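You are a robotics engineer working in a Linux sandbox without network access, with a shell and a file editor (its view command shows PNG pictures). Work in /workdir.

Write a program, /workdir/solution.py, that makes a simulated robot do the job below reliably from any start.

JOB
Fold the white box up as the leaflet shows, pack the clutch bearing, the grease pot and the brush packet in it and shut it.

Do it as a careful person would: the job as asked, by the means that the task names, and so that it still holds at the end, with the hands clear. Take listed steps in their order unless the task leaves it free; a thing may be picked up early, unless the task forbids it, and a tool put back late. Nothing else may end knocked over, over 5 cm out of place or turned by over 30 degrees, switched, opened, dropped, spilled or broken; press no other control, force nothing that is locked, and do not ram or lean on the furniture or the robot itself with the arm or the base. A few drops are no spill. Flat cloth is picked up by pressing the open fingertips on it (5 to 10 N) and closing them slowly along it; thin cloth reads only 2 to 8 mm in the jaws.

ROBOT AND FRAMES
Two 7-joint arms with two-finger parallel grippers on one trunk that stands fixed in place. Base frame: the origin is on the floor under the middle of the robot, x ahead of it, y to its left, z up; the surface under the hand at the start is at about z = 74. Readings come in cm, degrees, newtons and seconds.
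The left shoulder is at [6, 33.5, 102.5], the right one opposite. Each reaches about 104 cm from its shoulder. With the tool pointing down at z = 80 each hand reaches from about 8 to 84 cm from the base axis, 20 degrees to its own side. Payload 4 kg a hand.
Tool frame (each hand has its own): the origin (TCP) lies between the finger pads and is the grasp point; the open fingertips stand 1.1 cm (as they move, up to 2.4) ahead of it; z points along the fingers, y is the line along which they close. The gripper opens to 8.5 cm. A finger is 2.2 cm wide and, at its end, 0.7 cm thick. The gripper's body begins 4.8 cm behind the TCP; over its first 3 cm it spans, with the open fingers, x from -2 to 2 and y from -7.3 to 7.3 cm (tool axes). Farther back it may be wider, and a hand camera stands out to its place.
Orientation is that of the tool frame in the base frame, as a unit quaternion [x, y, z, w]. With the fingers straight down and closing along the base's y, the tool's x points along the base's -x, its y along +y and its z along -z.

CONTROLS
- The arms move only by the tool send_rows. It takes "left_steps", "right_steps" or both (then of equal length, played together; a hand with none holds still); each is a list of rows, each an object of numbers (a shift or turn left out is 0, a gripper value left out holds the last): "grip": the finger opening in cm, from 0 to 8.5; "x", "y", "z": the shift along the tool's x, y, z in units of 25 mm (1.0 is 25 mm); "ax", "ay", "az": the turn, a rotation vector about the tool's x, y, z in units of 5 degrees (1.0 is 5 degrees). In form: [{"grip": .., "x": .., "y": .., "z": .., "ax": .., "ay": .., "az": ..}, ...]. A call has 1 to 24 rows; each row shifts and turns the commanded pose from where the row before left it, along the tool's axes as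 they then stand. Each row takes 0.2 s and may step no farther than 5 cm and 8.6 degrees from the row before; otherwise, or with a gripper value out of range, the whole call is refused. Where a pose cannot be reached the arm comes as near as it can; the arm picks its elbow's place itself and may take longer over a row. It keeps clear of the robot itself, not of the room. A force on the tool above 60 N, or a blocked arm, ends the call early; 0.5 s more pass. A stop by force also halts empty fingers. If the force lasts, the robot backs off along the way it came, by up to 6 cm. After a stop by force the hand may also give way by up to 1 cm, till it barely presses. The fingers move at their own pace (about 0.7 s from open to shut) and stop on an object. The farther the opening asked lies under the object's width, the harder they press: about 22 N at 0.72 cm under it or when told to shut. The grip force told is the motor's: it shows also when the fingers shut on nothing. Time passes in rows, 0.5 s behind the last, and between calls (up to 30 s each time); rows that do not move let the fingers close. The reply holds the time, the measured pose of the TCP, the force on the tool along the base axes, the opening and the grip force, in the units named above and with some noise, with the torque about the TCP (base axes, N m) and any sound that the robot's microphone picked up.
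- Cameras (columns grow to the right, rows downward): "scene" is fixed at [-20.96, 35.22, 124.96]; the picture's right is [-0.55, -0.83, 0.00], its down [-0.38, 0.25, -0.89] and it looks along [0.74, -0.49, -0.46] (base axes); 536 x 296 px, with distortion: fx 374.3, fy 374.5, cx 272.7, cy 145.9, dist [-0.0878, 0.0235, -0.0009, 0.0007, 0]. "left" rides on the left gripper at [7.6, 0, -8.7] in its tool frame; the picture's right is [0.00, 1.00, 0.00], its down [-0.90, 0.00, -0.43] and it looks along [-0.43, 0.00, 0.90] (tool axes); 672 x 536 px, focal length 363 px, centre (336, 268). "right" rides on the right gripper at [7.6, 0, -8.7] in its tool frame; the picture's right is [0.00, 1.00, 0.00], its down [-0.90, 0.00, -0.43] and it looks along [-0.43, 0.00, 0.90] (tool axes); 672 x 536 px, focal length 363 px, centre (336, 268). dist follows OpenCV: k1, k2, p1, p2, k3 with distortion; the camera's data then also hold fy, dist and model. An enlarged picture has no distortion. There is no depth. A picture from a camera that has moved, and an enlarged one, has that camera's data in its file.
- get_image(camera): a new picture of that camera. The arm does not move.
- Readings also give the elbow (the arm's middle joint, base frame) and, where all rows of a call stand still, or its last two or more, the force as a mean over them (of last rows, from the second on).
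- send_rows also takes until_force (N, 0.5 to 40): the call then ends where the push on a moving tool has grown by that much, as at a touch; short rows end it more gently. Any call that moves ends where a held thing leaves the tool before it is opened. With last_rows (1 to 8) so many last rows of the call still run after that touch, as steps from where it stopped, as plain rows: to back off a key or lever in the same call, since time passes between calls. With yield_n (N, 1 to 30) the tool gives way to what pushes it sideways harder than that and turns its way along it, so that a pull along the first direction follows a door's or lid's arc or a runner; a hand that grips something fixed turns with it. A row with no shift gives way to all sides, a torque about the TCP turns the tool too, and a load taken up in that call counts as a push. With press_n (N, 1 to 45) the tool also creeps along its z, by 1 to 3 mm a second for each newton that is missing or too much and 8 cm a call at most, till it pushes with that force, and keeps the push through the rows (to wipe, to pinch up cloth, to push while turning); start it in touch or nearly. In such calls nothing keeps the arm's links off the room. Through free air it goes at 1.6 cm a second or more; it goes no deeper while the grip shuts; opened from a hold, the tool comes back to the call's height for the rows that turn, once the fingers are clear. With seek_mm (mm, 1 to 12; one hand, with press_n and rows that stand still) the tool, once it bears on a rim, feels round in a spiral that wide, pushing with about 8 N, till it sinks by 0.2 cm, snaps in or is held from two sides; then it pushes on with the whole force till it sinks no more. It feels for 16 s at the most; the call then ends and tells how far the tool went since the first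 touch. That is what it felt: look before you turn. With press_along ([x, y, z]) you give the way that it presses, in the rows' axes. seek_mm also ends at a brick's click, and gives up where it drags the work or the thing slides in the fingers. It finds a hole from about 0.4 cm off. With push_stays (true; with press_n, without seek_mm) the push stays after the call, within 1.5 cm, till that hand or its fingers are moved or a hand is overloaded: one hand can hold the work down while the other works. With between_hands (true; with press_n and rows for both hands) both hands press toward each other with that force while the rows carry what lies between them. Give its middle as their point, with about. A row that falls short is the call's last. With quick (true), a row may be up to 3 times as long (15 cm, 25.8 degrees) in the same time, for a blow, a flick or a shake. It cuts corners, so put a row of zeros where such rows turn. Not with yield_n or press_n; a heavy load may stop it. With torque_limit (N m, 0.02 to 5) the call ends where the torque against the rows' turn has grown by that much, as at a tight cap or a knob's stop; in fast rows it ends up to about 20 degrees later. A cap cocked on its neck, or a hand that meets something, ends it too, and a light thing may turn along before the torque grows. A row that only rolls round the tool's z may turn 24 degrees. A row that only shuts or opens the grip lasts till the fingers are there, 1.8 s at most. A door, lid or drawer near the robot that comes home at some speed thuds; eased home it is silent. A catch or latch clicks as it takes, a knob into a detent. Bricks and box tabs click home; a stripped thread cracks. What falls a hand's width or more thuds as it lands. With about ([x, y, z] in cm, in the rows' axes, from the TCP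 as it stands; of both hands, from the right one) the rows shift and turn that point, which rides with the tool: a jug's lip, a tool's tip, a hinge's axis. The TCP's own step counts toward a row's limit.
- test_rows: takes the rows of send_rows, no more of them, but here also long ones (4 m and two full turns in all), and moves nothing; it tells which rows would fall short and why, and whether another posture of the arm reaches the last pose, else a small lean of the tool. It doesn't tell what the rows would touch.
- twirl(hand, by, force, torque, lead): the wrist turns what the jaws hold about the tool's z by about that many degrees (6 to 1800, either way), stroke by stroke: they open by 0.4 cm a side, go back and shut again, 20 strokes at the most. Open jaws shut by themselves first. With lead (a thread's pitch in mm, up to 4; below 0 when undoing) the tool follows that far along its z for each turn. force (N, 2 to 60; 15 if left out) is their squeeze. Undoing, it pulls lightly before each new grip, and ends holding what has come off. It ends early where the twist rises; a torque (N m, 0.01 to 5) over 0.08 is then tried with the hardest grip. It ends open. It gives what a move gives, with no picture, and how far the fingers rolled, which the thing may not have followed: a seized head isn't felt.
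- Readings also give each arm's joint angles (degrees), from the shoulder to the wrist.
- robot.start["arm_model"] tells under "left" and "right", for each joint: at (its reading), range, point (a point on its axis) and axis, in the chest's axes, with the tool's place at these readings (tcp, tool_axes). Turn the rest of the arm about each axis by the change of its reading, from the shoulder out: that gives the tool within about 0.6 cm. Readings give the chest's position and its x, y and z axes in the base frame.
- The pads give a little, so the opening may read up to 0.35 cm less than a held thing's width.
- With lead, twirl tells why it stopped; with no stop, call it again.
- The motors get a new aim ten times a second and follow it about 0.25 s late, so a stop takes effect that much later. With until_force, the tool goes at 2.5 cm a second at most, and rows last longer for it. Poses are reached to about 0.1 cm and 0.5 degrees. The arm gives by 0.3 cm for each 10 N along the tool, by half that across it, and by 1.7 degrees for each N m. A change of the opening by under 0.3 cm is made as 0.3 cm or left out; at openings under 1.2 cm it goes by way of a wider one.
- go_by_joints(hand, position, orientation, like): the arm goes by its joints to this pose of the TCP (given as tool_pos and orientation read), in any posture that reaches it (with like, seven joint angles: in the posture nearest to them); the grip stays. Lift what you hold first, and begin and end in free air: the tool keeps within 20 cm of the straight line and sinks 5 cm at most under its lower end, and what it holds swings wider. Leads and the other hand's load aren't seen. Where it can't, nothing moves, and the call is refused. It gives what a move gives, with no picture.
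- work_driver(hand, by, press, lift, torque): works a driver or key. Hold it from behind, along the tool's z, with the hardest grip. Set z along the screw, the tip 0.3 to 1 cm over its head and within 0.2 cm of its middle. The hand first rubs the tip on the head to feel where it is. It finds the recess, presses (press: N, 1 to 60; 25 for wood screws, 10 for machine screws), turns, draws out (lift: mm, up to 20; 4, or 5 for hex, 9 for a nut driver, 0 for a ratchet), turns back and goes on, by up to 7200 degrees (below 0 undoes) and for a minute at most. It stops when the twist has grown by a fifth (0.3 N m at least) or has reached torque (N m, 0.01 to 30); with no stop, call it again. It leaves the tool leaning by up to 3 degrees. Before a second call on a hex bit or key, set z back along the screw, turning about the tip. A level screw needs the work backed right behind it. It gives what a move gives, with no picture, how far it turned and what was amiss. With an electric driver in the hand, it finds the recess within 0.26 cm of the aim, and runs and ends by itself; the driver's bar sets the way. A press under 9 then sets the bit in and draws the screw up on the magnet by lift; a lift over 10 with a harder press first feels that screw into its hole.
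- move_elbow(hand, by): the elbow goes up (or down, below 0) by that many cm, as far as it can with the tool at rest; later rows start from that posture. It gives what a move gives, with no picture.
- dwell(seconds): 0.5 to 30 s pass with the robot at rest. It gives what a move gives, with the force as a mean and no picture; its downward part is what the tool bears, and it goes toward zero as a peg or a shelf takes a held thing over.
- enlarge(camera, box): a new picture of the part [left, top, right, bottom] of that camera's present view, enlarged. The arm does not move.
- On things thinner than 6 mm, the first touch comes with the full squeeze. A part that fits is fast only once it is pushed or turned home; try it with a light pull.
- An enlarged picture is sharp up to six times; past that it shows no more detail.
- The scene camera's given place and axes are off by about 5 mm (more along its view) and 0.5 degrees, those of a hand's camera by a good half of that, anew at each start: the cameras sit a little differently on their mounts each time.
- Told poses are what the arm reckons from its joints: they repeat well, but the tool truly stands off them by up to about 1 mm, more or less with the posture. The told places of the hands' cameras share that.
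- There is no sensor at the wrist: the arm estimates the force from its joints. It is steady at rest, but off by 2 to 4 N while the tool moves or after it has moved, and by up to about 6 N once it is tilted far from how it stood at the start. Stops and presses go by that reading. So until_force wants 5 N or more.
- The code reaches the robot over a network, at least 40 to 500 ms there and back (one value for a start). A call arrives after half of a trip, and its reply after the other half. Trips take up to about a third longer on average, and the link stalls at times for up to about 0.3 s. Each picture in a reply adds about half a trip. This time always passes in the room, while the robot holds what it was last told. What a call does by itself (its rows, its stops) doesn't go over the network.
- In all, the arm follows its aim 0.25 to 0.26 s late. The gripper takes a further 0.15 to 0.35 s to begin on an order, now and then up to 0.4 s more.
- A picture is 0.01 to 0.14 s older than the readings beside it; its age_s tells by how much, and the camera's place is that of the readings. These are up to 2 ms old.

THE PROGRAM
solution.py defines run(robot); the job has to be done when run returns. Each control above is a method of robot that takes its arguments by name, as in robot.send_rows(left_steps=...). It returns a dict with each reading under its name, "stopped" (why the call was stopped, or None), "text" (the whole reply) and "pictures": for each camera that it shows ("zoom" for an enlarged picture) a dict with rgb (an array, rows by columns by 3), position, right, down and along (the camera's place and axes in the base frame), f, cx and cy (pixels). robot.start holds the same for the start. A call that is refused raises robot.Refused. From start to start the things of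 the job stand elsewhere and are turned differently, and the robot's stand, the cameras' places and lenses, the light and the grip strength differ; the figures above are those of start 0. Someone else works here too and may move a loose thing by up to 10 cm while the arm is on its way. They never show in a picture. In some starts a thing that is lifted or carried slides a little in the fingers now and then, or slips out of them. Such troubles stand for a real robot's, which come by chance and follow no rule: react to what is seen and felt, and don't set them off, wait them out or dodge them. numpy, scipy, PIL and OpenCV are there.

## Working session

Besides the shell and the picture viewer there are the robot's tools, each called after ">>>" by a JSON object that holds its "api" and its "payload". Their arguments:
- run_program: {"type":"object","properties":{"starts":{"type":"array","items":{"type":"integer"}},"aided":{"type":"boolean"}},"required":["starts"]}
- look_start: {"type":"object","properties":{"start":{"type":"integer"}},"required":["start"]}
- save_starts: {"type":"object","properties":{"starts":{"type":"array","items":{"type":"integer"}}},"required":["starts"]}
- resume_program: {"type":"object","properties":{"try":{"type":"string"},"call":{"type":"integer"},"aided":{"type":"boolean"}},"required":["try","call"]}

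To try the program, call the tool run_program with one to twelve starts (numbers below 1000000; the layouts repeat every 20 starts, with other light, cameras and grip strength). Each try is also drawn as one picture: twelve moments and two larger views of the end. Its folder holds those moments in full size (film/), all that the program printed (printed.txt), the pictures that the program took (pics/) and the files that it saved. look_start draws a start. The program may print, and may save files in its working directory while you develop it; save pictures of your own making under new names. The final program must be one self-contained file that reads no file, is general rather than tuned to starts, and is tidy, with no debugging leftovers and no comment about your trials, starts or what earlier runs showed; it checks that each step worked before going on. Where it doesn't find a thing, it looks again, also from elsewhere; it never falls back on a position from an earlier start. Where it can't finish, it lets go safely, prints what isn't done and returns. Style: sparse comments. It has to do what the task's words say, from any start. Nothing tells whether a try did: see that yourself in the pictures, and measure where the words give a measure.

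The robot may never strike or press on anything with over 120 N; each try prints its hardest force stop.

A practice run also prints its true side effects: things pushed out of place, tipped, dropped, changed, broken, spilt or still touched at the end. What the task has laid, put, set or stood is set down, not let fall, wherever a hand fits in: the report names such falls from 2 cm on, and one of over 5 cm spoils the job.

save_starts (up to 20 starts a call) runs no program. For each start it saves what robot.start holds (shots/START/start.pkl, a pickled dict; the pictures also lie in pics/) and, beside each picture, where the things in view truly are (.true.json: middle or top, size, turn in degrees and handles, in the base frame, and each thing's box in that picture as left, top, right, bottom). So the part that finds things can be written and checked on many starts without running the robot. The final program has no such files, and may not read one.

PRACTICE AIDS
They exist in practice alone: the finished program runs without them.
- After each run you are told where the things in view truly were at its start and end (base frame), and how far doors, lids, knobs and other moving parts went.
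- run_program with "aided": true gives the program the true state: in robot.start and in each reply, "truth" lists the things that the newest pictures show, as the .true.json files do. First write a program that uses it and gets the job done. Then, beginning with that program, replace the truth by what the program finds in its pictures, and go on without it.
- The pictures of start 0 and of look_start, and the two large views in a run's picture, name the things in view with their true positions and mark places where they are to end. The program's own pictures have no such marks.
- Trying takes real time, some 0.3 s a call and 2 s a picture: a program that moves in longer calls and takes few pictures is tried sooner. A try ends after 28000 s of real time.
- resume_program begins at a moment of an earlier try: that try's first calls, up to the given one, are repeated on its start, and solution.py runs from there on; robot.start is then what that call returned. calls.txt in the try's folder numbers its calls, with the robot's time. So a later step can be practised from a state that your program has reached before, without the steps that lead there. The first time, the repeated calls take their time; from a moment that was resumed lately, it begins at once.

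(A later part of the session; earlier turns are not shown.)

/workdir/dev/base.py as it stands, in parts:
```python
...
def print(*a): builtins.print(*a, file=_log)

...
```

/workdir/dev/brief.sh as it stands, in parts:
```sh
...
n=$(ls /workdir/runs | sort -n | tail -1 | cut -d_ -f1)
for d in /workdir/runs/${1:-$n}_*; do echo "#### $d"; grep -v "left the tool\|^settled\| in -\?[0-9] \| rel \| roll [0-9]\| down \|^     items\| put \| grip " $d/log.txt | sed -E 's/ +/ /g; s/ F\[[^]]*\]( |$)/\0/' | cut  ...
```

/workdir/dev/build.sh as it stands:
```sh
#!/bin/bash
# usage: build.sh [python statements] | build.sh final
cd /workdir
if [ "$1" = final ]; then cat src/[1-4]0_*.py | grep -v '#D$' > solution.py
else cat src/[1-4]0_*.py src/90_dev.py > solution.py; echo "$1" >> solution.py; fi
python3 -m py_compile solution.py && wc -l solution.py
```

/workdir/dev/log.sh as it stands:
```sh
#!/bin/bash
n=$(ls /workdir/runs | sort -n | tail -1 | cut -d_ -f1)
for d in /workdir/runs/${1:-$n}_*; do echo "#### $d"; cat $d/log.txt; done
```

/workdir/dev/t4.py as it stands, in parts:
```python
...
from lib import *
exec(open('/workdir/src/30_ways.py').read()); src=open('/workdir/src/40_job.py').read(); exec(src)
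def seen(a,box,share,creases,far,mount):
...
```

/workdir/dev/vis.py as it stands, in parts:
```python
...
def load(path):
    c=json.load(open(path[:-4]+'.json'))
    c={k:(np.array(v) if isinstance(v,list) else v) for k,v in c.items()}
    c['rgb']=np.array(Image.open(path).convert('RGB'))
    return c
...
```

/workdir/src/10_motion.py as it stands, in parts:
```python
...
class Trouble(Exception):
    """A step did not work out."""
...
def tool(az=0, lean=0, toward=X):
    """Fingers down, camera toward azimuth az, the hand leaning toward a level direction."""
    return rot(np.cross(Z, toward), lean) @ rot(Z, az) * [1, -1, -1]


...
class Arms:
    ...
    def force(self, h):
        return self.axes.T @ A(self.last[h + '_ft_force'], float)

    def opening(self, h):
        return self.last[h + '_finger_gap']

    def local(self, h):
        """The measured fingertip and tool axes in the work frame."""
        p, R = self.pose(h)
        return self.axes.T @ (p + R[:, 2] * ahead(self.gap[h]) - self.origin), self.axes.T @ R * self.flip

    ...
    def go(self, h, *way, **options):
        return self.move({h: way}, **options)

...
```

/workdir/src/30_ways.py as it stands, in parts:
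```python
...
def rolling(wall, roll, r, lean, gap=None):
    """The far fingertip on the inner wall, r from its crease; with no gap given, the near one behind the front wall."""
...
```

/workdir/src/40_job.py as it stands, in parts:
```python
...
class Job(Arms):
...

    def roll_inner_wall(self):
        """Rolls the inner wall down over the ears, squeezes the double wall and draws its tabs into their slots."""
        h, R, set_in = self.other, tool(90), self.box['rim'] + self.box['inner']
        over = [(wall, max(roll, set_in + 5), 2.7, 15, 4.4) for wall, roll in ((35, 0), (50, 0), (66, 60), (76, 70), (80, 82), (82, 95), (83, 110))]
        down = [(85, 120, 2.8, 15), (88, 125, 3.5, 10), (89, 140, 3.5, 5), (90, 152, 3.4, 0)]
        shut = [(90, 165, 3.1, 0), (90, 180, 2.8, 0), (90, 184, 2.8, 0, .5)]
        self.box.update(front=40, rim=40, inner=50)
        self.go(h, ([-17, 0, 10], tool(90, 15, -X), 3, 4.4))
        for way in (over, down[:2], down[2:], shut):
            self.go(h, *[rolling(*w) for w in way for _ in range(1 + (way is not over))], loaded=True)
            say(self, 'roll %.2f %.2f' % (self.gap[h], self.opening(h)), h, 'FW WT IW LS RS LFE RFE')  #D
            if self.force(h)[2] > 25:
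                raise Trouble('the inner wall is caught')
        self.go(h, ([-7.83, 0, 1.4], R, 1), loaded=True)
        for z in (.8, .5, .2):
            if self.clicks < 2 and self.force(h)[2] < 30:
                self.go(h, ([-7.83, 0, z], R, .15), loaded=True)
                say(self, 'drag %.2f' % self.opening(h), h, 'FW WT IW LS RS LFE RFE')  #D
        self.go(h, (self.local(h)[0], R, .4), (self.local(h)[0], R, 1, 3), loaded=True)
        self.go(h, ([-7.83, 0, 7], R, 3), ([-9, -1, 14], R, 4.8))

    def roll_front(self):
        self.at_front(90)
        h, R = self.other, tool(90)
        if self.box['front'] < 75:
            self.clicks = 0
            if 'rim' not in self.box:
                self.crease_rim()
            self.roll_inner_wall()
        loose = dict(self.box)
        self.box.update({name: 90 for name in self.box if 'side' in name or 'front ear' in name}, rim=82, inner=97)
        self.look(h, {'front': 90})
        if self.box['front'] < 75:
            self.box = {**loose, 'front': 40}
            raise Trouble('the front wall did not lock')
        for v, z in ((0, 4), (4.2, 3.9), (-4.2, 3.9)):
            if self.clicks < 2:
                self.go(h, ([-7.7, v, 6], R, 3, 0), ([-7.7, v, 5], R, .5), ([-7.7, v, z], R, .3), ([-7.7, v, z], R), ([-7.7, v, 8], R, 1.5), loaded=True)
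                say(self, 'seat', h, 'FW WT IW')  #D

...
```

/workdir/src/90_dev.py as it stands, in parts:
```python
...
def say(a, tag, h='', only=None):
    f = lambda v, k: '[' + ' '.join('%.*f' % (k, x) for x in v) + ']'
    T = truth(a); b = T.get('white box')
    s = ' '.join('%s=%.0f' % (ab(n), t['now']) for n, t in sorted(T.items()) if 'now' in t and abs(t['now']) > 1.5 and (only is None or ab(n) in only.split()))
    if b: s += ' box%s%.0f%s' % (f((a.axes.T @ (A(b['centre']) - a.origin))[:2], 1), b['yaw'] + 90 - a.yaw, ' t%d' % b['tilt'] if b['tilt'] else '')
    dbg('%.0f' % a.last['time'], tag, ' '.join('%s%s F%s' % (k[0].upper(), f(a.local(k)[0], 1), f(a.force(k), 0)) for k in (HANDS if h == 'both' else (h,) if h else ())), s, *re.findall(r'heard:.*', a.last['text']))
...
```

```bash
cd /workdir; for s in 8 2 12; do echo "### $s"; awk '/== 6/,/== 8/' runs/048_start$s/log.txt | sed -E 's/ +/ /g' | cut -c1-200; done
```

```text
### 8
== 6 raise the front wall, call 137, t 283
293 see#143 [-0.05 -0.02 -0.06] sh 0.98 
299 in L[-18.3 -0.3 0.2] F[-13 -4 3] box[0.1 -0.0]0
303 duck L[-17.7 -0.1 1.3] F[-4 1 -2] FW=6 IW=8 WT=9 box[0.2 -0.1]0
306 up L[-9.3 -0.2 7.5] F[0 -0 -1] FW=89 IW=5 WT=6 box[0.3 -0.1]0
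309 see#150 [-0.02 -0.01 -0.02] sh 0.80 FW 43/42 
== 7 roll the front wall over, call 150, t 309
313 see#152 [-0.05 -0.01 0.04] sh 0.79 
325 creased L[-8.0 0.1 3.8] F[1 -2 3] FW=84 IW=10 LFE=89 LS=90 RFE=89 RS=90 WT=94 box[0.1 -0.0]-0
327 rel L[-9.0 0.0 10.9] F[-0 1 -3] FW=47 LFE=86 LS=90 RFE=86 RS=90 WT=53 box[0.1 -0.0]-0
332 roll 4.40 4.47 L[-7.4 0.1 3.4] F[0 -1 2] FW=86 IW=10 LFE=89 LS=90 RFE=89 RS=90 WT=96 box[0.1 -0.0]-0
334 roll 3.75 3.75 L[-6.5 0.2 2.3] F[-1 -0 4] FW=91 IW=23 LFE=90 LS=90 RFE=91 RS=90 WT=98 box[0.1 -0.0]-0
335 roll 2.48 2.61 L[-7.0 0.2 1.4] F[0 -2 2] FW=90 IW=51 LFE=90 LS=90 RFE=90 RS=90 WT=98 box[0.1 -0.0]-0
337 roll 0.50 1.89 L[-7.3 0.2 1.4] F[8 -0 -4] FW=88 IW=76 LFE=90 LS=90 RFE=90 RS=90 WT=87 box[0.1 -0.1]-0
340 drag 1.47 L[-7.6 0.2 1.4] F[2 -4 14] FW=89 IW=96 LFE=90 LS=90 RFE=90 RS=90 WT=75 box[0.1 -0.1]-0
341 drag 1.44 L[-7.6 0.2 1.4] F[1 -6 21] FW=89 IW=96 LFE=90 LS=90 RFE=90 RS=90 WT=74 box[0.1 -0.1]-0
342 drag 1.44 L[-7.6 0.2 1.4] F[-0 -7 27] FW=89 IW=97 LFE=90 LS=90 RFE=90 RS=90 WT=74 box[0.1 -0.1]-0
346 see#168 [-0.1 -0.06 0.05] sh 0.64 FW 52/50 
346 TROUBLE the front wall did not lock L[-9.0 -1.0 13.9] F[2 -1 -3] R[3.7 -0.0 0.8] F[-3 3 44] FW=50 IW=55 LBE=82 LFE=87 LS=90 RBE=82 RFE=87 RS=90 WT=56 box[0.1 -0.1]-0
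359 see#176 [-0.13 0.05 0.54] sh 0.64 
371 see#182 [ 0.03 -0.23 0.46] sh 0.52 FW 45/50 
371 see#182 far [ 0.03 -0.23 0.46] sh 0.52 FW 45/50 
371 see#182 far [ 0.03 -0.23 0.46] sh 0.52 FW 45/50 
377 roll 4.40 4.68 L[-8.5 0.1 4.2] F[-13 -4 19] FW=45 IW=29 LFE=87 LS=90 RFE=87 RS=90 WT=90 box[-0.0 -0.2]1
379 roll 3.75 4.20 L[-7.9 0.2 3.5] F[-25 -4 31] FW=43 IW=-33 LFE=90 LS=90 RFE=91 RS=90 WT=142 box[0.1 -0.2]1
379 TROUBLE the inner wall is caught L[-7.9 0.2 3.5] F[-25 -4 31] R[3.5 -0.2 0.8] F[-3 4 43] FW=43 IW=-33 LBE=82 LFE=90 LS=90 RBE=82 RFE=91 RS=90 WT=142 box[0.1 -0.2]1
395 see#194 [-0.11 0.01 0.13] sh 0.76 
406 see#200 [-0.49 0.04 -0.01] sh 0.32 FW 39/25 
406 see#200 far [-1.05 -0.29 -0.13] sh 0.38 FW 44/25 
406 see#200 far [-1.05 -0.29 -0.13] sh 0.38 FW 44/25 
414 roll 4.40 4.53 L[-7.3 0.1 3.9] F[-2 -2 12] FW=57 IW=37 LFE=91 LS=90 RFE=94 RS=90 WT=81 box[1.1 -0.2]0
416 roll 3.75 4.20 L[-6.5 0.1 3.6] F[-8 -9 29] FW=69 IW=78 LFE=103 LS=92 RFE=103 RS=92 WT=45 box[1.1 -0.2]0
416 TROUBLE the inner wall is caught L[-6.5 0.1 3.6] F[-8 -9 29] R[4.4 -0.2 0.8] F[-5 4 43] FW=69 IW=78 LBE=82 LFE=103 LS=92 RBE=82 RFE=103 RS=92 WT=45 box[1.1 -0.2]0
### 2
== 6 raise the front wall, call 117, t 254
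264 see#123 [ 0.05 -0.11 -0.16] sh 0.98 
270 in L[-18.3 -0.3 0.2] F[-10 2 5] box[-0.1 -0.1]0
274 duck L[-17.7 -0.1 1.3] F[-6 2 3] FW=5 IW=9 WT=9 box[0.1 -0.2]0
278 up L[-9.3 -0.2 7.5] F[-0 -0 2] FW=89 IW=5 WT=6 box[0.1 -0.2]0
280 see#130 [ 0.16 -0.05 -0.16] sh 0.92 FW 42/42 
== 7 roll the front wall over, call 130, t 280
284 see#132 [ 0.21 0.05 -0.11] sh 0.84 
296 creased L[-8.0 0.0 3.9] F[2 -1 6] FW=84 IW=12 LFE=90 LS=89 RFE=90 RS=89 WT=90 box[-0.2 -0.0]0
298 rel L[-9.0 0.1 11.0] F[1 0 0] FW=47 IW=2 LFE=86 LS=89 RFE=86 RS=89 WT=50 box[-0.2 -0.0]0
303 roll 4.40 4.44 L[-7.4 -0.0 3.5] F[2 -1 4] FW=89 IW=10 LFE=90 LS=89 RFE=90 RS=89 WT=93 box[-0.2 -0.0]0
305 roll 3.75 3.85 L[-6.5 0.1 2.4] F[-2 2 5] FW=91 IW=20 LFE=91 LS=90 RFE=91 RS=90 WT=98 box[-0.2 -0.0]0
306 roll 2.48 2.40 L[-7.2 0.1 1.7] F[-4 -0 10] FW=91 IW=53 LFE=90 LS=90 RFE=90 RS=90 WT=98 box[-0.1 -0.0]0
309 roll 0.50 1.87 L[-7.5 0.1 1.6] F[3 1 2] FW=88 IW=72 LFE=90 LS=90 RFE=90 RS=90 WT=89 box[-0.1 -0.0]0
311 drag 1.85 L[-7.5 0.1 1.6] F[-1 -1 19] FW=88 IW=74 LFE=90 LS=90 RFE=90 RS=90 WT=88 box[-0.1 -0.0]0
312 drag 1.85 L[-7.5 0.1 1.6] F[-2 -1 26] FW=88 IW=75 LFE=90 LS=90 RFE=90 RS=90 WT=87 box[-0.1 -0.0]0
313 drag 1.85 L[-7.5 0.1 1.6] F[-4 -3 32] FW=88 IW=76 LFE=90 LS=90 RFE=90 RS=90 WT=87 box[-0.1 -0.0]0
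317 see#148 [ 0.12 0.01 -0.03] sh 0.65 FW 50/50 
317 TROUBLE the front wall did not lock L[-9.0 -0.9 14.0] F[1 -0 -0] R[3.3 0.1 0.7] F[-4 4 43] FW=50 IW=42 LBE=81 LFE=87 LS=90 RBE=83 RFE=87 RS=90 WT=56 box[-0.1 0.0]0
331 see#156 [ 0.25 -0.12 0.49] sh 0.55 
331 see#156 far [ 0.25 -0.12 0.49] sh 0.55 
331 see#156 far [ 0.25 -0.12 0.49] sh 0.55 
345 see#162 [ 0.23 -0.21 0.32] sh 0.67 FW 44/50 
351 roll 4.40 4.49 L[-7.5 -0.1 3.4] F[-1 2 4] FW=70 IW=53 LFE=88 LS=90 RFE=88 RS=90 WT=67 box[-0.2 -0.3]1
352 roll 3.75 3.81 L[-6.6 -0.2 2.2] F[-2 0 4] FW=87 IW=54 LFE=89 LS=90 RFE=89 RS=90 WT=74 box[-0.2 -0.3]1
354 roll 2.48 2.35 L[-7.2 -0.1 1.4] F[-2 -0 4] FW=90 IW=68 LFE=90 LS=90 RFE=90 RS=90 WT=86 box[-0.2 -0.3]1
356 roll 0.50 0.92 L[-8.0 -0.1 1.5] F[0 3 1] FW=90 IW=109 LFE=90 LS=90 RFE=90 RS=90 WT=72 box[-0.1 -0.3]1
358 drag 0.92 L[-8.0 -0.1 1.4] F[-3 -1 18] FW=90 IW=108 LFE=90 LS=90 RFE=90 RS=90 WT=72 box[-0.1 -0.3]1
359 drag 0.92 L[-7.9 -0.1 1.4] F[-5 -2 23] FW=90 IW=101 LFE=90 LS=90 RFE=90 RS=90 WT=80 box[-0.1 -0.3]1 heard: click, click
364 see#173 [ 0.13 0.02 -0.44] sh 0.84 FW 88/89 
== 8 bring the lid within reach, call 173, t 364
### 12
== 6 raise the front wall, call 124, t 269
278 see#130 [-0.06 -0.04 0.55] sh 0.97 
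284 in L[-18.2 -0.3 0.2] F[-12 1 6] box[0.1 -0.0]0
288 duck L[-17.7 -0.1 1.3] F[-9 2 -0] FW=6 IW=8 WT=8 box[0.3 -0.1]-1
292 up L[-9.3 -0.3 7.5] F[-3 2 -3] FW=88 IW=5 WT=6 box[0.3 -0.1]-1
295 see#137 [ 0.03 -0. 0.44] sh 0.83 FW 42/42 
== 7 roll the front wall over, call 137, t 295
298 see#139 [ 0.07 0.07 -0.45] sh 0.83 
310 creased L[-8.1 0.0 3.8] F[2 -2 5] FW=85 IW=10 LFE=89 LS=90 RFE=90 RS=90 WT=94 box[-0.1 -0.0]0
312 rel L[-9.0 0.1 11.0] F[0 -0 -1] FW=47 LFE=86 LS=90 RFE=86 RS=90 WT=53 box[-0.1 -0.0]0
318 roll 4.40 4.45 L[-7.4 0.1 3.4] F[-1 1 4] FW=88 IW=8 LFE=90 LS=90 RFE=90 RS=90 WT=96 box[-0.1 -0.0]0
320 roll 3.75 3.81 L[-6.5 0.1 2.3] F[-0 2 5] FW=88 IW=25 LFE=90 LS=90 RFE=90 RS=90 WT=98 box[-0.1 -0.0]0
322 roll 2.48 2.69 L[-7.0 0.1 1.4] F[0 1 2] FW=89 IW=53 LFE=90 LS=90 RFE=90 RS=90 WT=97 box[-0.1 -0.0]0
324 roll 0.50 0.92 L[-7.8 0.1 1.4] F[0 1 -2] FW=90 IW=108 LFE=90 LS=90 RFE=90 RS=90 WT=72 box[0.0 -0.0]0
326 drag 0.92 L[-7.8 0.1 1.4] F[-4 -2 15] FW=90 IW=108 LFE=90 LS=90 RFE=90 RS=90 WT=72 box[0.0 -0.0]0
327 drag 0.92 L[-7.8 0.1 1.4] F[-4 -2 19] FW=90 IW=103 LFE=90 LS=90 RFE=90 RS=90 WT=78 box[0.0 -0.0]0
328 drag 0.95 L[-7.8 0.1 1.3] F[-5 -3 24] FW=90 IW=100 LFE=90 LS=90 RFE=90 RS=90 WT=80 box[0.0 -0.0]0 heard: click, click
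332 see#155 [ 0.02 0.03 -0.2 ] sh 0.79 FW 88/89 
== 8 bring the lid within reach, call 155, t 332
```

```bash
cd /workdir; cp -r src dev/src_048; python3 - <<'E'
import re
p='src/40_job.py'; s=open(p).read()
a=s.index("    def roll_inner_wall(self):"); b=s.index("    def roll_front(self):")
new='''    def roll_inner_wall(self):
        """Rolls the inner wall down over the ears, squeezes the double wall and draws its tabs into their slots."""
        h, R, set_in = self.other, tool(90), self.box['rim'] + self.box['inner']
        if self.box['inner']:
            # An inner wall that is bent already lies too flat to push on; the near finger raises the front wall instead.
            over = [([u, 0, z], tool(90, 35, -X), 1.5, 3) for u, z in ((-16, 3.9), (-9, 3.9), (-7.1, 3.9))]
        else:
            over = [rolling(wall, max(roll, set_in + 5), 2.7, 15, 4.4) for wall, roll in ((35, 0), (50, 0), (66, 60), (76, 70), (80, 82), (82, 95), (83, 110))]
        down = [rolling(*w) for w in ((85, 120, 2.8, 15), (88, 125, 3.5, 10), (89, 140, 3.5, 5), (90, 152, 3.4, 0)) for _ in range(2)]
        self.box.update(front=50, rim=56, inner=50)
        self.go(h, ([-17, 0, 10], over[0][1], 3, over[0][3]))
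        for way in (over, down[:4], down[4:]):
            self.go(h, *way, loaded=True)
            say(self, 'roll %.2f %.2f' % (self.gap[h], self.opening(h)), h, 'FW WT IW LS RS LFE RFE')  #D
            if self.force(h)[2] > 25:
                raise Trouble('the inner wall is caught')
        # The tabs scrape over the floor unless the closing fingers lift the inner wall a little.
        for again in range(4):
            if again:
                self.go(h, *[(down[-1][0] + up * Z, R, 1, 2.6) for up in (.8, .8, .8, .4, 0)], loaded=True)
                say(self, 'reopen %.2f %.2f' % (self.gap[h], self.opening(h)), h, 'FW WT IW LS RS LFE RFE')  #D
            self.go(h, *[rolling(90, *w) for w in SQ for _ in range(2)], loaded=True)
            say(self, 'squeeze %.2f %.2f' % (self.gap[h], self.opening(h)), h, 'FW WT IW LS RS LFE RFE')  #D
            if self.opening(h) < 1.15:
                break
        for z in DR:
            if self.clicks < 2 and self.force(h)[2] < 30:
                self.go(h, ([-7.83, 0, z], R, .15), loaded=True)
                say(self, 'drag %.2f' % self.opening(h), h, 'FW WT IW LS RS LFE RFE')  #D
        self.go(h, (self.local(h)[0], R, .4), (self.local(h)[0], R, 1, 3), loaded=True)
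        self.go(h, ([-7.83, 0, 7], R, 3), ([-9, -1, 14], R, 4.8))

'''
open(p,'w').write(s[:a]+new+s[b:])
E
dev/build.sh "RETRIES, STOP, RESUME = 1, 8, '/workdir/runs/048_start2/step07.pkl'
SQ=[(158,3.15,0),(165,2.85,0),(172,2.6,0),(180,2.4,0),(184,2.3,0,.5)]; DR=(1.6,1.3,1,.7)"
```

```text
1103 solution.py
```

>>> {"api": "resume_program", "payload": {"try": "048_start2", "call": 130, "aided": true}}

```text
start 2: the program ran to its end; ended at 322 s after 19 calls; force stops 0; side effects: spares box is still touched; picture: runs/049_start2/film.png
truly, at the start (base frame, cm): white box middle [50.9, 1.6, 74.1], turned -103.0 degrees; clutch bearing middle [42.1, 23.7, 74.9], turned -65.0 degrees; white box inside top [51.0, 1.6, 74.3], turned -103.0 degrees; grease pot middle [51.1, 19.9, 74.9], turned 121.0 degrees; brush packet middle [61.9, 19.5, 74.9], turned -6.0 degrees; white box right side middle [48.8, -7.9, 74.1], turned to 0.0 degrees (shut 90.0, open 0.0); white box right front ear middle [38.5, -5.6, 74.1], turned to -0.0 degrees (shut 90.0, open 0.0); white box front wall middle [40.8, 3.9, 74.1], turned to -0.0 degrees (shut 90.0, open 0.0); white box wall top middle [38.5, 4.4, 74.1], turned to 0.0 degrees (shut 90.0, open 0.0); red t-shirt middle [69.1, 52.9, 79.3], its own corners (two of the hem, then the upper outer ends) [[78.6, 50.2, 74.2], [73.7, 52.0, 74.1], [78.9, 61.1, 75.3], [76.9, 57.7, 74.4]], the middle of its top edge [66.6, 52.7, 83.3], 11% lying open; white box inner wall middle [36.1, 4.9, 74.1], turned to 0.0 degrees (shut 90.0, open 0.0); white box right back ear middle [58.7, -10.1, 74.1], turned to 0.0 degrees (shut 90.0, open 0.0); white box back wall middle [60.9, -0.6, 74.1], turned to -0.0 degrees (shut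 90.0, open 0.0); white box left side middle [53.0, 11.2, 74.1], turned to 0.0 degrees (shut 90.0, open 0.0); white box left front ear middle [42.8, 13.4, 74.1], turned to -0.0 degrees (shut 90.0, open 0.0); white box left back ear middle [62.9, 8.9, 74.1], turned to 0.0 degrees (shut 90.0, open 0.0)
truly, at the end (base frame, cm): white box middle [51.5, 12.4, 74.1], turned -93.0 degrees; clutch bearing middle [41.8, 31.5, 74.9], turned -65.0 degrees; white box inside top [51.7, 12.4, 74.3], turned -93.0 degrees; brush packet middle [61.9, 31.1, 74.9], turned -90.0 degrees; white box right back ear middle [59.3, 6.8, 76.2], turned to 83.4 degrees (shut 90.0, open 0.0); white box wall top middle [43.7, 12.8, 78.4], turned to 81.3 degrees (shut 90.0, open 0.0); white box back wall middle [61.8, 11.9, 74.1], turned to 0.0 degrees (shut 90.0, open 0.0); white box left back ear middle [59.9, 17.3, 76.2], turned to 81.0 degrees (shut 90.0, open 0.0); white box inner wall middle [44.0, 12.8, 76.4], turned to 97.6 degrees (shut 90.0, open 0.0); white box right side middle [51.1, 4.8, 76.3], turned to 90.0 degrees (shut 90.0, open 0.0); white box front wall middle [43.3, 12.9, 76.3], turned to 89.4 degrees (shut 90.0, open 0.0); white box right front ear middle [43.4, 7.8, 76.2], turned to 89.5 degrees (shut 90.0, open 0.0); white box left side middle [51.9, 20.1, 76.3], turned to 90.1 degrees (shut 90.0, open 0.0); white box lid middle [71.5, 11.4, 74.2], turned to -0.0 degrees (shut 90.0, open 0.0); white box left lid wing middle [72.2, 20.2, 74.2], turned to 0.0 degrees (shut 90.0, open 0.0); white box lid flap middle [80.8, 11.0, 74.2], turned to 0.0 degrees (shut 90.0, open 0.0)
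truly, parts that move: white box right side turns from 90 (shut) to 0 (open) degrees: 0 at the start, 0 to 150.9 on the way, 90 at the end; white box right front ear turns from 90 (shut) to 0 (open) degrees: -0 at the start, -46.6 to 146.5 on the way, 89.5 at the end; white box front wall turns from 90 (shut) to 0 (open) degrees: -0 at the start, -0 to 90.4 on the way, 89.4 at the end; white box wall top turns from 90 (shut) to 0 (open) degrees: 0 at the start, 0 to 97.9 on the way, 81.3 at the end; white box inner wall turns from 90 (shut) to 0 (open) degrees: 0 at the start, 0 to 108.6 on the way, 97.6 at the end; white box right back ear turns from 90 (shut) to 0 (open) degrees: 0 at the start, -46.6 to 148.2 on the way, 83.4 at the end; white box back wall turns from 90 (shut) to 0 (open) degrees: -0 at the start, -0 to -0 on the way, 0 at the end; white box left side turns from 90 (shut) to 0 (open) degrees: 0 at the start, 0 to 154.6 on the way, 90.1 at the end
```

```bash
cd /workdir; sh dev/log.sh | sed -E 's/ +/ /g; s/ LFE=[0-9]+ LS=[0-9]+ RFE=[0-9]+ RS=[0-9]+//' | cut -c1-170
```

```text
#### /workdir/runs/049_start2
== 7 roll the front wall over, call 130, t 280
283 see#132 [ 0.19 0.07 -0.07] sh 0.82 
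295 creased L[-8.0 -0.0 3.9] F[1 -1 6] FW=84 IW=11 WT=92 box[-0.2 -0.0]0
297 rel L[-8.9 -0.0 11.0] F[2 1 -0] FW=47 WT=51 box[-0.2 -0.0]0
303 roll 4.40 4.44 L[-7.4 0.0 3.5] F[1 -1 5] FW=88 IW=8 WT=94 box[-0.2 -0.0]0
305 roll 3.75 3.81 L[-6.5 0.0 2.4] F[-1 2 6] FW=90 IW=22 WT=98 box[-0.2 -0.0]0
307 roll 2.48 2.44 L[-7.1 0.0 1.7] F[-4 -0 9] FW=90 IW=53 WT=98 box[-0.1 -0.0]0
310 squeeze 0.50 0.97 L[-7.9 -0.0 1.7] F[-2 1 -8] FW=90 IW=109 WT=72 box[-0.1 -0.0]0
311 drag 0.97 L[-7.9 -0.1 1.7] F[-3 -0 1] FW=90 IW=109 WT=72 box[-0.1 -0.0]0
312 drag 0.97 L[-7.9 -0.1 1.7] F[-5 -1 8] FW=90 IW=109 WT=72 box[-0.1 -0.0]0
313 drag 0.97 L[-7.8 -0.1 1.7] F[-6 -2 14] FW=90 IW=109 WT=72 box[-0.1 -0.0]0
314 drag 0.97 L[-7.8 -0.1 1.7] F[-8 -3 20] FW=90 IW=108 WT=72 box[-0.1 -0.0]0
318 see#148 [ 0.1 0.04 -0.19] sh 0.80 FW 88/90 
322 seat L[-7.6 -0.0 7.9] F[-0 0 0] FW=89 IW=98 WT=81 box[-0.1 0.0]0 heard: click, click
== 8 bring the lid within reach, call 149, t 322
```

```bash
cd /workdir; dev/build.sh "RETRIES, STOP, RESUME = 1, 8, '/workdir/runs/048_start8/step07.pkl'
SQ=[(158,3.15,0),(165,2.85,0),(172,2.6,0),(180,2.4,0),(184,2.3,0,.5)]; DR=(1.4,.9,.55,.2)"; sed -n 165,170p runs/048_start8/calls.txt | cut -c1-150
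```

```text
1103 solution.py
165 342.3 s send_rows
166 344.4 s send_rows
167 345.8 s send_rows
168 345.9 s get_image
169 347.8 s send_rows
170 349.0 s send_rows
```

>>> {"api": "resume_program", "payload": {"try": "048_start8", "call": 150, "aided": true}}

```text
start 8: the program ran to its end; ended at 347 s after 17 calls; force stops 0; side effects: spares box is still touched; picture: runs/050_start8/film.png
truly, at the start (base frame, cm): white box middle [42.1, -10.0, 74.1], turned -59.0 degrees; clutch bearing middle [33.3, 11.1, 74.9], turned -103.0 degrees; white box inside top [42.3, -9.9, 74.3], turned -59.0 degrees; grease pot middle [41.3, 14.5, 74.9], turned 82.0 degrees; brush packet middle [48.2, 13.5, 74.9], turned 6.0 degrees; red t-shirt middle [59.1, 42.9, 79.3], its own corners (two of the hem, then the upper outer ends) [[68.6, 40.2, 74.2], [63.7, 42.0, 74.1], [68.9, 51.1, 75.3], [66.9, 47.7, 74.4]], the middle of its top edge [56.6, 42.7, 83.3], 11% lying open; white box left lid wing middle [55.1, 8.0, 74.1], turned to 0.0 degrees (shut 90.0, open 0.0); white box left back ear middle [45.9, 3.6, 74.1], turned to 0.0 degrees (shut 90.0, open 0.0); white box right side middle [47.1, -18.4, 74.1], turned to 0.0 degrees (shut 90.0, open 0.0); white box right front ear middle [38.1, -23.7, 74.1], turned to -0.0 degrees (shut 90.0, open 0.0); white box front wall middle [33.3, -15.2, 74.1], turned to -0.0 degrees (shut 90.0, open 0.0); white box lid middle [59.3, 0.3, 74.1], turned to 0.0 degrees (shut 90.0, open 0.0); white box wall top middle [31.2, -16.5, 74.1], turned to 0.0 degrees (shut 90.0, open 0.0); white box lid flap middle [67.3, 5.0, 74.1], turned to 0.0 degrees (shut 90.0, open 0.0); white box right back ear middle [55.9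, -13.1, 74.1], turned to 0.0 degrees (shut 90.0, open 0.0); white box back wall middle [51.0, -4.7, 74.1], turned to -0.0 degrees (shut 90.0, open 0.0)
truly, at the end (base frame, cm): white box middle [45.3, 2.4, 74.1], turned -87.0 degrees; clutch bearing middle [42.2, 28.2, 74.9], turned -103.0 degrees; white box inside top [45.5, 2.4, 74.3], turned -87.0 degrees; grease pot middle [35.2, 21.8, 74.9], turned 51.0 degrees; brush packet middle [48.2, 21.9, 74.9], turned -90.0 degrees; white box right back ear middle [53.7, -2.4, 76.2], turned to 82.1 degrees (shut 90.0, open 0.0); white box back wall middle [55.6, 3.0, 74.1], turned to 0.0 degrees (shut 90.0, open 0.0); white box left back ear middle [53.2, 8.1, 76.2], turned to 81.9 degrees (shut 90.0, open 0.0); white box right side middle [45.7, -5.2, 76.3], turned to 90.2 degrees (shut 90.0, open 0.0); white box left side middle [44.9, 10.0, 76.3], turned to 90.3 degrees (shut 90.0, open 0.0); white box wall top middle [37.5, 2.0, 78.4], turned to 80.5 degrees (shut 90.0, open 0.0); white box inner wall middle [37.9, 2.0, 76.4], turned to 98.4 degrees (shut 90.0, open 0.0); white box front wall middle [37.2, 2.0, 76.3], turned to 89.4 degrees (shut 90.0, open 0.0); white box right front ear middle [37.8, -3.0, 76.2], turned to 89.5 degrees (shut 90.0, open 0.0); white box lid middle [65.3, 3.5, 74.2], turned to -0.0 degrees (shut 90.0, open 0.0); white box right lid wing middle [66.1, -5.3, 74.2], turned to 0.0 degrees (shut 90.0, open 0.0)
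truly, parts that move: white box left lid wing turns from 90 (shut) to 0 (open) degrees: 0 at the start, 0 to 0 on the way, 0 at the end; white box left back ear turns from 90 (shut) to 0 (open) degrees: 0 at the start, -66.9 to 146.8 on the way, 81.9 at the end; white box right side turns from 90 (shut) to 0 (open) degrees: 0 at the start, 0 to 154.6 on the way, 90.2 at the end; white box right front ear turns from 90 (shut) to 0 (open) degrees: -0 at the start, -59.4 to 149 on the way, 89.5 at the end; white box front wall turns from 90 (shut) to 0 (open) degrees: -0 at the start, -0 to 89.9 on the way, 89.4 at the end; white box lid turns from 90 (shut) to 0 (open) degrees: 0 at the start, 0 to 0 on the way, -0 at the end; white box wall top turns from 90 (shut) to 0 (open) degrees: 0 at the start, 0 to 98.1 on the way, 80.5 at the end; white box lid flap turns from 90 (shut) to 0 (open) degrees: 0 at the start, 0 to 0 on the way, 0 at the end
```

```bash
cd /workdir; sh dev/log.sh | sed -E 's/ +/ /g; s/ LFE=[0-9]+ LS=[0-9]+ RFE=[0-9]+ RS=[0-9]+//' | cut -c1-170
python3 - <<'E'
import pickle
d=pickle.load(open('/workdir/runs/048_start8/step07.pkl','rb'))
j=d['job']; print(j.keys(), j['box'])
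j['box'].update(front=50, rim=56, inner=50); j.pop('cmd'); j.pop('gap'); d['n']=168
pickle.dump(d,open('/workdir/dev/s8_retry.pkl','wb'))
E
dev/build.sh "RETRIES, STOP, RESUME = 1, 8, '/workdir/dev/s8_retry.pkl'
SQ=[(158,3.15,0),(165,2.85,0),(172,2.6,0),(180,2.4,0),(184,2.3,0,.5)]; DR=(1.4,.9,.55,.2)"
```

```text
#### /workdir/runs/050_start8
== 7 roll the front wall over, call 150, t 310
312 see#152 [-0.06 -0.03 0.04] sh 0.79 
324 creased L[-8.0 0.1 3.8] F[3 -3 4] FW=84 IW=11 WT=94 box[0.1 -0.0]-0
326 rel L[-9.0 0.1 10.9] F[1 0 -0] FW=47 WT=53 box[0.1 -0.0]-0
332 roll 4.40 4.47 L[-7.5 0.1 3.4] F[1 -1 2] FW=86 IW=9 WT=96 box[0.1 -0.0]-0
334 roll 3.75 3.75 L[-6.5 0.2 2.3] F[-2 -1 4] FW=88 IW=25 WT=98 box[0.1 -0.0]-0
336 roll 2.48 2.61 L[-7.0 0.2 1.4] F[-0 -1 0] FW=88 IW=53 WT=98 box[0.1 -0.0]-0
338 squeeze 0.50 0.93 L[-7.8 0.1 1.5] F[3 0 -11] FW=90 IW=109 WT=71 box[0.1 -0.1]-0
340 drag 0.93 L[-7.8 0.1 1.5] F[2 -2 2] FW=90 IW=109 WT=71 box[0.1 -0.1]-0
342 drag 0.93 L[-7.8 0.1 1.5] F[-0 -5 12] FW=90 IW=109 WT=71 box[0.1 -0.1]-0
343 drag 0.96 L[-7.8 0.1 1.4] F[-1 -6 18] FW=90 IW=100 WT=80 box[0.1 -0.1]-0 heard: click, click
346 see#167 [ 0.03 -0.01 0.15] sh 0.77 FW 88/89 
== 8 bring the lid within reach, call 167, t 346
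dict_keys(['clicks', 'cmd', 'gap', 'yaw', 'side', 'flip', 'origin', 'axes', 'own', 'other', 'mounts', 'box', 'site', 'pin', 'items', 'lead', 'attempt', 'sited', 'places', 'free', 'nearest']) {'x': 45.276716568272256, 'y': 2.2911263578692145, 'yaw': 2.979153822107775, 'right side': 82.49331837719375, 'right front ear': 83.6298047909511, 'right back ear': 83.37354191722646, 'left side': 83.21309091264442, 'left front ear': 83.74968823990416, 'left back ear': 83.69893159495403, 'front': 42.92273021355231}
1103 solution.py
```

>>> {"api": "resume_program", "payload": {"try": "048_start8", "call": 168, "aided": true}}

```text
start 8: the program ran to its end; ended at 369 s after 14 calls; force stops 0; side effects: spares box is still touched; picture: runs/051_start8/film.png
truly, at the start (base frame, cm): white box middle [42.1, -10.0, 74.1], turned -59.0 degrees; clutch bearing middle [33.3, 11.1, 74.9], turned -103.0 degrees; white box inside top [42.3, -9.9, 74.3], turned -59.0 degrees; grease pot middle [41.3, 14.5, 74.9], turned 82.0 degrees; brush packet middle [48.2, 13.5, 74.9], turned 6.0 degrees; red t-shirt middle [59.1, 42.9, 79.3], its own corners (two of the hem, then the upper outer ends) [[68.6, 40.2, 74.2], [63.7, 42.0, 74.1], [68.9, 51.1, 75.3], [66.9, 47.7, 74.4]], the middle of its top edge [56.6, 42.7, 83.3], 11% lying open; white box left lid wing middle [55.1, 8.0, 74.1], turned to 0.0 degrees (shut 90.0, open 0.0); white box left back ear middle [45.9, 3.6, 74.1], turned to 0.0 degrees (shut 90.0, open 0.0); white box right side middle [47.1, -18.4, 74.1], turned to 0.0 degrees (shut 90.0, open 0.0); white box right front ear middle [38.1, -23.7, 74.1], turned to -0.0 degrees (shut 90.0, open 0.0); white box front wall middle [33.3, -15.2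, 74.1], turned to -0.0 degrees (shut 90.0, open 0.0); white box lid middle [59.3, 0.3, 74.1], turned to 0.0 degrees (shut 90.0, open 0.0); white box wall top middle [31.2, -16.5, 74.1], turned to 0.0 degrees (shut 90.0, open 0.0); white box lid flap middle [67.3, 5.0, 74.1], turned to 0.0 degrees (shut 90.0, open 0.0); white box right back ear middle [55.9, -13.1, 74.1], turned to 0.0 degrees (shut 90.0, open 0.0); white box back wall middle [51.0, -4.7, 74.1], turned to -0.0 degrees (shut 90.0, open 0.0)
truly, at the end (base frame, cm): white box middle [45.3, 2.4, 74.1], turned -87.0 degrees; clutch bearing middle [42.2, 28.2, 74.9], turned -103.0 degrees; white box inside top [45.5, 2.4, 74.3], turned -87.0 degrees; grease pot middle [35.2, 21.8, 74.9], turned 51.0 degrees; brush packet middle [48.2, 21.9, 74.9], turned -90.0 degrees; white box right back ear middle [53.8, -2.4, 76.2], turned to 82.1 degrees (shut 90.0, open 0.0); white box back wall middle [55.6, 3.0, 74.1], turned to 0.0 degrees (shut 90.0, open 0.0); white box left back ear middle [53.2, 8.1, 76.2], turned to 81.9 degrees (shut 90.0, open 0.0); white box right side middle [45.8, -5.2, 76.3], turned to 90.2 degrees (shut 90.0, open 0.0); white box left side middle [44.9, 10.0, 76.3], turned to 90.1 degrees (shut 90.0, open 0.0); white box inner wall middle [37.9, 2.0, 76.4], turned to 98.4 degrees (shut 90.0, open 0.0); white box wall top middle [37.5, 2.0, 78.4], turned to 80.5 degrees (shut 90.0, open 0.0); white box front wall middle [37.2, 2.0, 76.3], turned to 89.4 degrees (shut 90.0, open 0.0); white box right front ear middle [37.8, -3.0, 76.2], turned to 89.5 degrees (shut 90.0, open 0.0); white box lid middle [65.3, 3.5, 74.2], turned to -0.0 degrees (shut 90.0, open 0.0); white box right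 lid wing middle [66.1, -5.2, 74.2], turned to 0.0 degrees (shut 90.0, open 0.0)
truly, parts that move: white box left lid wing turns from 90 (shut) to 0 (open) degrees: 0 at the start, 0 to 0 on the way, 0 at the end; white box left back ear turns from 90 (shut) to 0 (open) degrees: 0 at the start, 0 to 81.9 on the way, 81.9 at the end; white box right side turns from 90 (shut) to 0 (open) degrees: 0 at the start, 0 to 90.3 on the way, 90.2 at the end; white box right front ear turns from 90 (shut) to 0 (open) degrees: -0 at the start, -0 to 91.2 on the way, 89.5 at the end; white box front wall turns from 90 (shut) to 0 (open) degrees: -0 at the start, -0 to 90.6 on the way, 89.4 at the end; white box lid turns from 90 (shut) to 0 (open) degrees: 0 at the start, 0 to 0 on the way, -0 at the end; white box wall top turns from 90 (shut) to 0 (open) degrees: 0 at the start, 0 to 98.2 on the way, 80.5 at the end; white box lid flap turns from 90 (shut) to 0 (open) degrees: 0 at the start, 0 to 0 on the way, 0 at the end
```

```bash
cd /workdir; sh dev/log.sh | sed -E 's/ +/ /g; s/ LFE=[0-9]+ LS=[0-9]+ RFE=[0-9]+ RS=[0-9]+//' | cut -c1-170
```

```text
#### /workdir/runs/051_start8
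== 7 roll the front wall over, call 168, t 346
347 see#170 [-0.16 -0.27 -0.2 ] sh 0.61 
353 roll 3.00 3.03 L[-7.2 0.0 3.9] F[-2 1 1] FW=83 IW=55 WT=57 box[0.2 -0.3]0
356 roll 3.75 3.75 L[-6.5 -0.0 2.2] F[-1 -1 -1] FW=82 IW=64 WT=68 box[0.2 -0.3]0
358 roll 2.48 2.55 L[-7.0 0.0 1.4] F[1 -1 -3] FW=87 IW=77 WT=78 box[0.2 -0.3]0
360 squeeze 0.50 0.96 L[-7.7 -0.0 1.6] F[5 0 -13] FW=90 IW=109 WT=71 box[0.2 -0.3]0
362 drag 0.96 L[-7.7 -0.0 1.6] F[3 -2 -0] FW=90 IW=109 WT=71 box[0.2 -0.3]0
363 drag 0.96 L[-7.7 -0.0 1.6] F[2 -4 10] FW=90 IW=109 WT=71 box[0.2 -0.3]0
364 drag 0.96 L[-7.7 -0.0 1.6] F[0 -6 17] FW=90 IW=107 WT=73 box[0.2 -0.3]0
365 drag 0.96 L[-7.7 -0.1 1.5] F[-0 -7 24] FW=90 IW=100 WT=80 box[0.2 -0.3]0 heard: click, click
369 see#182 [ 0.04 -0.01 0.32] sh 0.77 FW 88/89 
== 8 bring the lid within reach, call 182, t 369
```

```bash
cd /workdir; python3 - <<'E'
p='src/40_job.py'; s=open(p).read()
s=s.replace("""            self.go(h, *[rolling(90, *w) for w in SQ for _ in range(2)], loaded=True)""","""            self.go(h, *squeeze, loaded=True)""")
s=s.replace("""        down = [rolling(*w) for w in ((85, 120, 2.8, 15), (88, 125, 3.5, 10), (89, 140, 3.5, 5), (90, 152, 3.4, 0)) for _ in range(2)]
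""","""        down = [rolling(*w) for w in ((85, 120, 2.8, 15), (88, 125, 3.5, 10), (89, 140, 3.5, 5), (90, 152, 3.4, 0)) for _ in range(2)]
        squeeze = [rolling(90, *w) for w in ((158, 3.15, 0), (165, 2.85, 0), (172, 2.6, 0), (180, 2.4, 0), (184, 2.3, 0, .5)) for _ in range(2)]
""")
s=s.replace("for z in DR:","for z in (.9, .55, .2):")
open(p,'w').write(s)
E
cat dev/t4.py; for s in 2 12; do awk '/== 16/,0' runs/048_start$s/log.txt | sed -E 's/ +/ /g' | cut -c1-190 | grep -v " down "; done; ls runs/048_start2/pics | tail -12
```

```text
# re-run locate offline: t4.py run n 'dict of creases'
from lib import *
exec(open('/workdir/src/30_ways.py').read()); src=open('/workdir/src/40_job.py').read(); exec(src)
def seen(a,box,share,creases,far,mount):
    t=truestate(T); print(far, A([box[k]-t[k] for k in ('x','y','yaw')]),'sh %.2f'%share,{k:'%.0f/%.0f'%(box[k],t.get(k,-99)) for k in creases})
run=sys.argv[1]; S={n:(d,byn) for n,d,byn in sees(run)}; ims=[]
for arg in sys.argv[2:]:
    n,_,c=arg.partition(':'); n=int(n); d,byn=S[n]; T=d['truth']
    p=load(byn[n]); h='left' if 'left' in byn[n] else 'right'
    v=View(p,d['mounts'][h]); j=Job.__new__(Job); j.box=dict(d['before']); j.side=1
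    cre={k:e for k,e in d['creases'].items()}
    if c: cre,upd=eval(c); j.box.update(upd)
    t0=time.time()
    try: j.locate([v],cre)
    except Trouble as e: print(e)
    ims.append(overlay(v,p['rgb'],j.box))
sheet(ims,min(3,len(ims)),448 if len(ims)>2 else 672)
== 16 shut the lid, call 290, t 587
594 front grip 0.97 R[-7.8 -4.0 2.2] F[-3 1 1] FW=90 box[0.0 -0.1]0
598 wing grip 0.29 L[18.6 6.9 1.4] F[-1 -1 7] LLW=89 box[0.1 -0.2]-1
606 top 0.29 L[9.8 7.3 10.1] F[10 4 -1] BW=91 LLW=89 lid=-40 box[-0.9 0.0]1 t1
611 lifted L[16.0 15.9 16.0] F[2 -1 2] BW=39 LLW=52 box[0.0 -0.1]0
621 up L[2.8 2.2 13.9] F[1 -1 2] R[-7.8 -4.0 2.2] F[-1 1 2] BW=91 LLW=52 lid=32 LF=100 RLW=51 RS=90 box[0.0 -0.1]0
628 near L[1.5 6.0 12.6] F[1 0 0] R[-0.7 -11.5 11.1] F[-2 3 0] BW=91 LLW=52 LS=89 lid=31 LF=97 RLW=51 RS=90 box[-0.1 -0.1]0
630 squeezed L[0.6 4.6 11.9] F[1 5 -1] R[-1.2 -8.0 10.6] F[-3 -4 3] BW=91 LLW=102 LS=89 lid=38 LF=97 RLW=91 RS=90 box[0.2 0.7]-2 t2
639 unroll L[-2.0 3.6 8.5] F[1 -0 1] BW=91 LLW=86 LS=89 lid=68 LF=97 RLW=87 box[-0.8 -0.4]-1
664 see#325 [ 0.16 -0.21 -0.12] sh 0.59 
664 see#325 [ 0.15 -0.21 -0.26] sh 0.61 lid 84/92 LLW 88/87 RLW 88/87 
664 TROUBLE the lid did not stay flush with its wings inside L[2.4 16.6 20.0] F[2 0 0] R[3.0 -15.4 20.1] F[-1 -1 0] BW=91 IW=98 LBE=90 LFE=90 LLW=87 LS=89 lid=92 RFE=90 RLW=87 RS=90 WT=80 bo
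670 see#330 [ 0.16 -0.21 -0.15] sh 0.61 
700 see#341 [ 0.14 -0.29 -0.16] sh 0.61 
700 see#341 [ 0.14 -0.29 -0.16] sh 0.59 lid 88/92 LLW 88/87 RLW 88/87 
700 END BW=91 IW=98 LBE=90 LFE=90 LLW=87 LS=89 lid=92 RFE=90 RLW=87 RS=90 WT=80 box[-0.1 0.3]0
== 16 shut the lid, call 270, t 547
554 front grip 0.95 R[-7.8 -4.0 2.2] F[-2 2 -0] FW=90 box[0.0 -0.1]-0
557 wing grip 0.31 L[18.6 7.0 1.4] F[-1 -1 6] LLW=89 box[0.1 -0.1]-0
564 top 0.27 L[9.6 7.3 10.1] F[6 0 1] BW=78 LLW=89 lid=-13 box[-0.5 -0.1]1
570 lifted L[15.9 16.1 16.0] F[-1 0 -1] BW=35 LLW=52 box[0.1 -0.2]-0
580 up L[2.8 2.3 13.9] F[-0 1 2] R[-7.8 -4.0 2.2] F[-2 1 2] LLW=52 LS=90 lid=32 LF=100 RLW=50 RS=90 box[0.1 -0.2]-0
587 near L[1.4 5.9 12.6] F[1 1 1] R[-0.8 -11.6 11.2] F[-3 2 -1] BW=91 LLW=52 LS=90 lid=32 LF=98 RLW=50 RS=90 box[0.0 -0.2]-0
589 squeezed L[0.6 4.5 11.9] F[4 4 1] R[-1.3 -8.1 10.4] F[-6 -1 -1] LLW=97 LS=90 lid=37 LF=98 RLW=93 RS=90 box[0.7 0.1]-0 t2
600 unroll L[-2.1 3.6 8.5] F[1 2 2] BW=91 LLW=87 LS=90 lid=68 LF=98 RLW=87 box[-0.4 -0.3]3
624 see#305 [ 0. -0.26 -0.48] sh 0.57 
624 see#305 [ 0.02 -0.28 -0.43] sh 0.59 lid 88/92 LLW 88/87 RLW 88/87 
624 END BW=91 LBE=90 LFE=90 LLW=87 LS=90 lid=92 RBE=90 RFE=90 RLW=87 RS=90 WT=82 box[-0.0 0.3]0
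369_left.json
369_left.png
370_right.json
370_right.png
374_left.json
374_left.png
375_right.json
375_right.png
386_left.json
386_left.png
387_right.json
387_right.png
```

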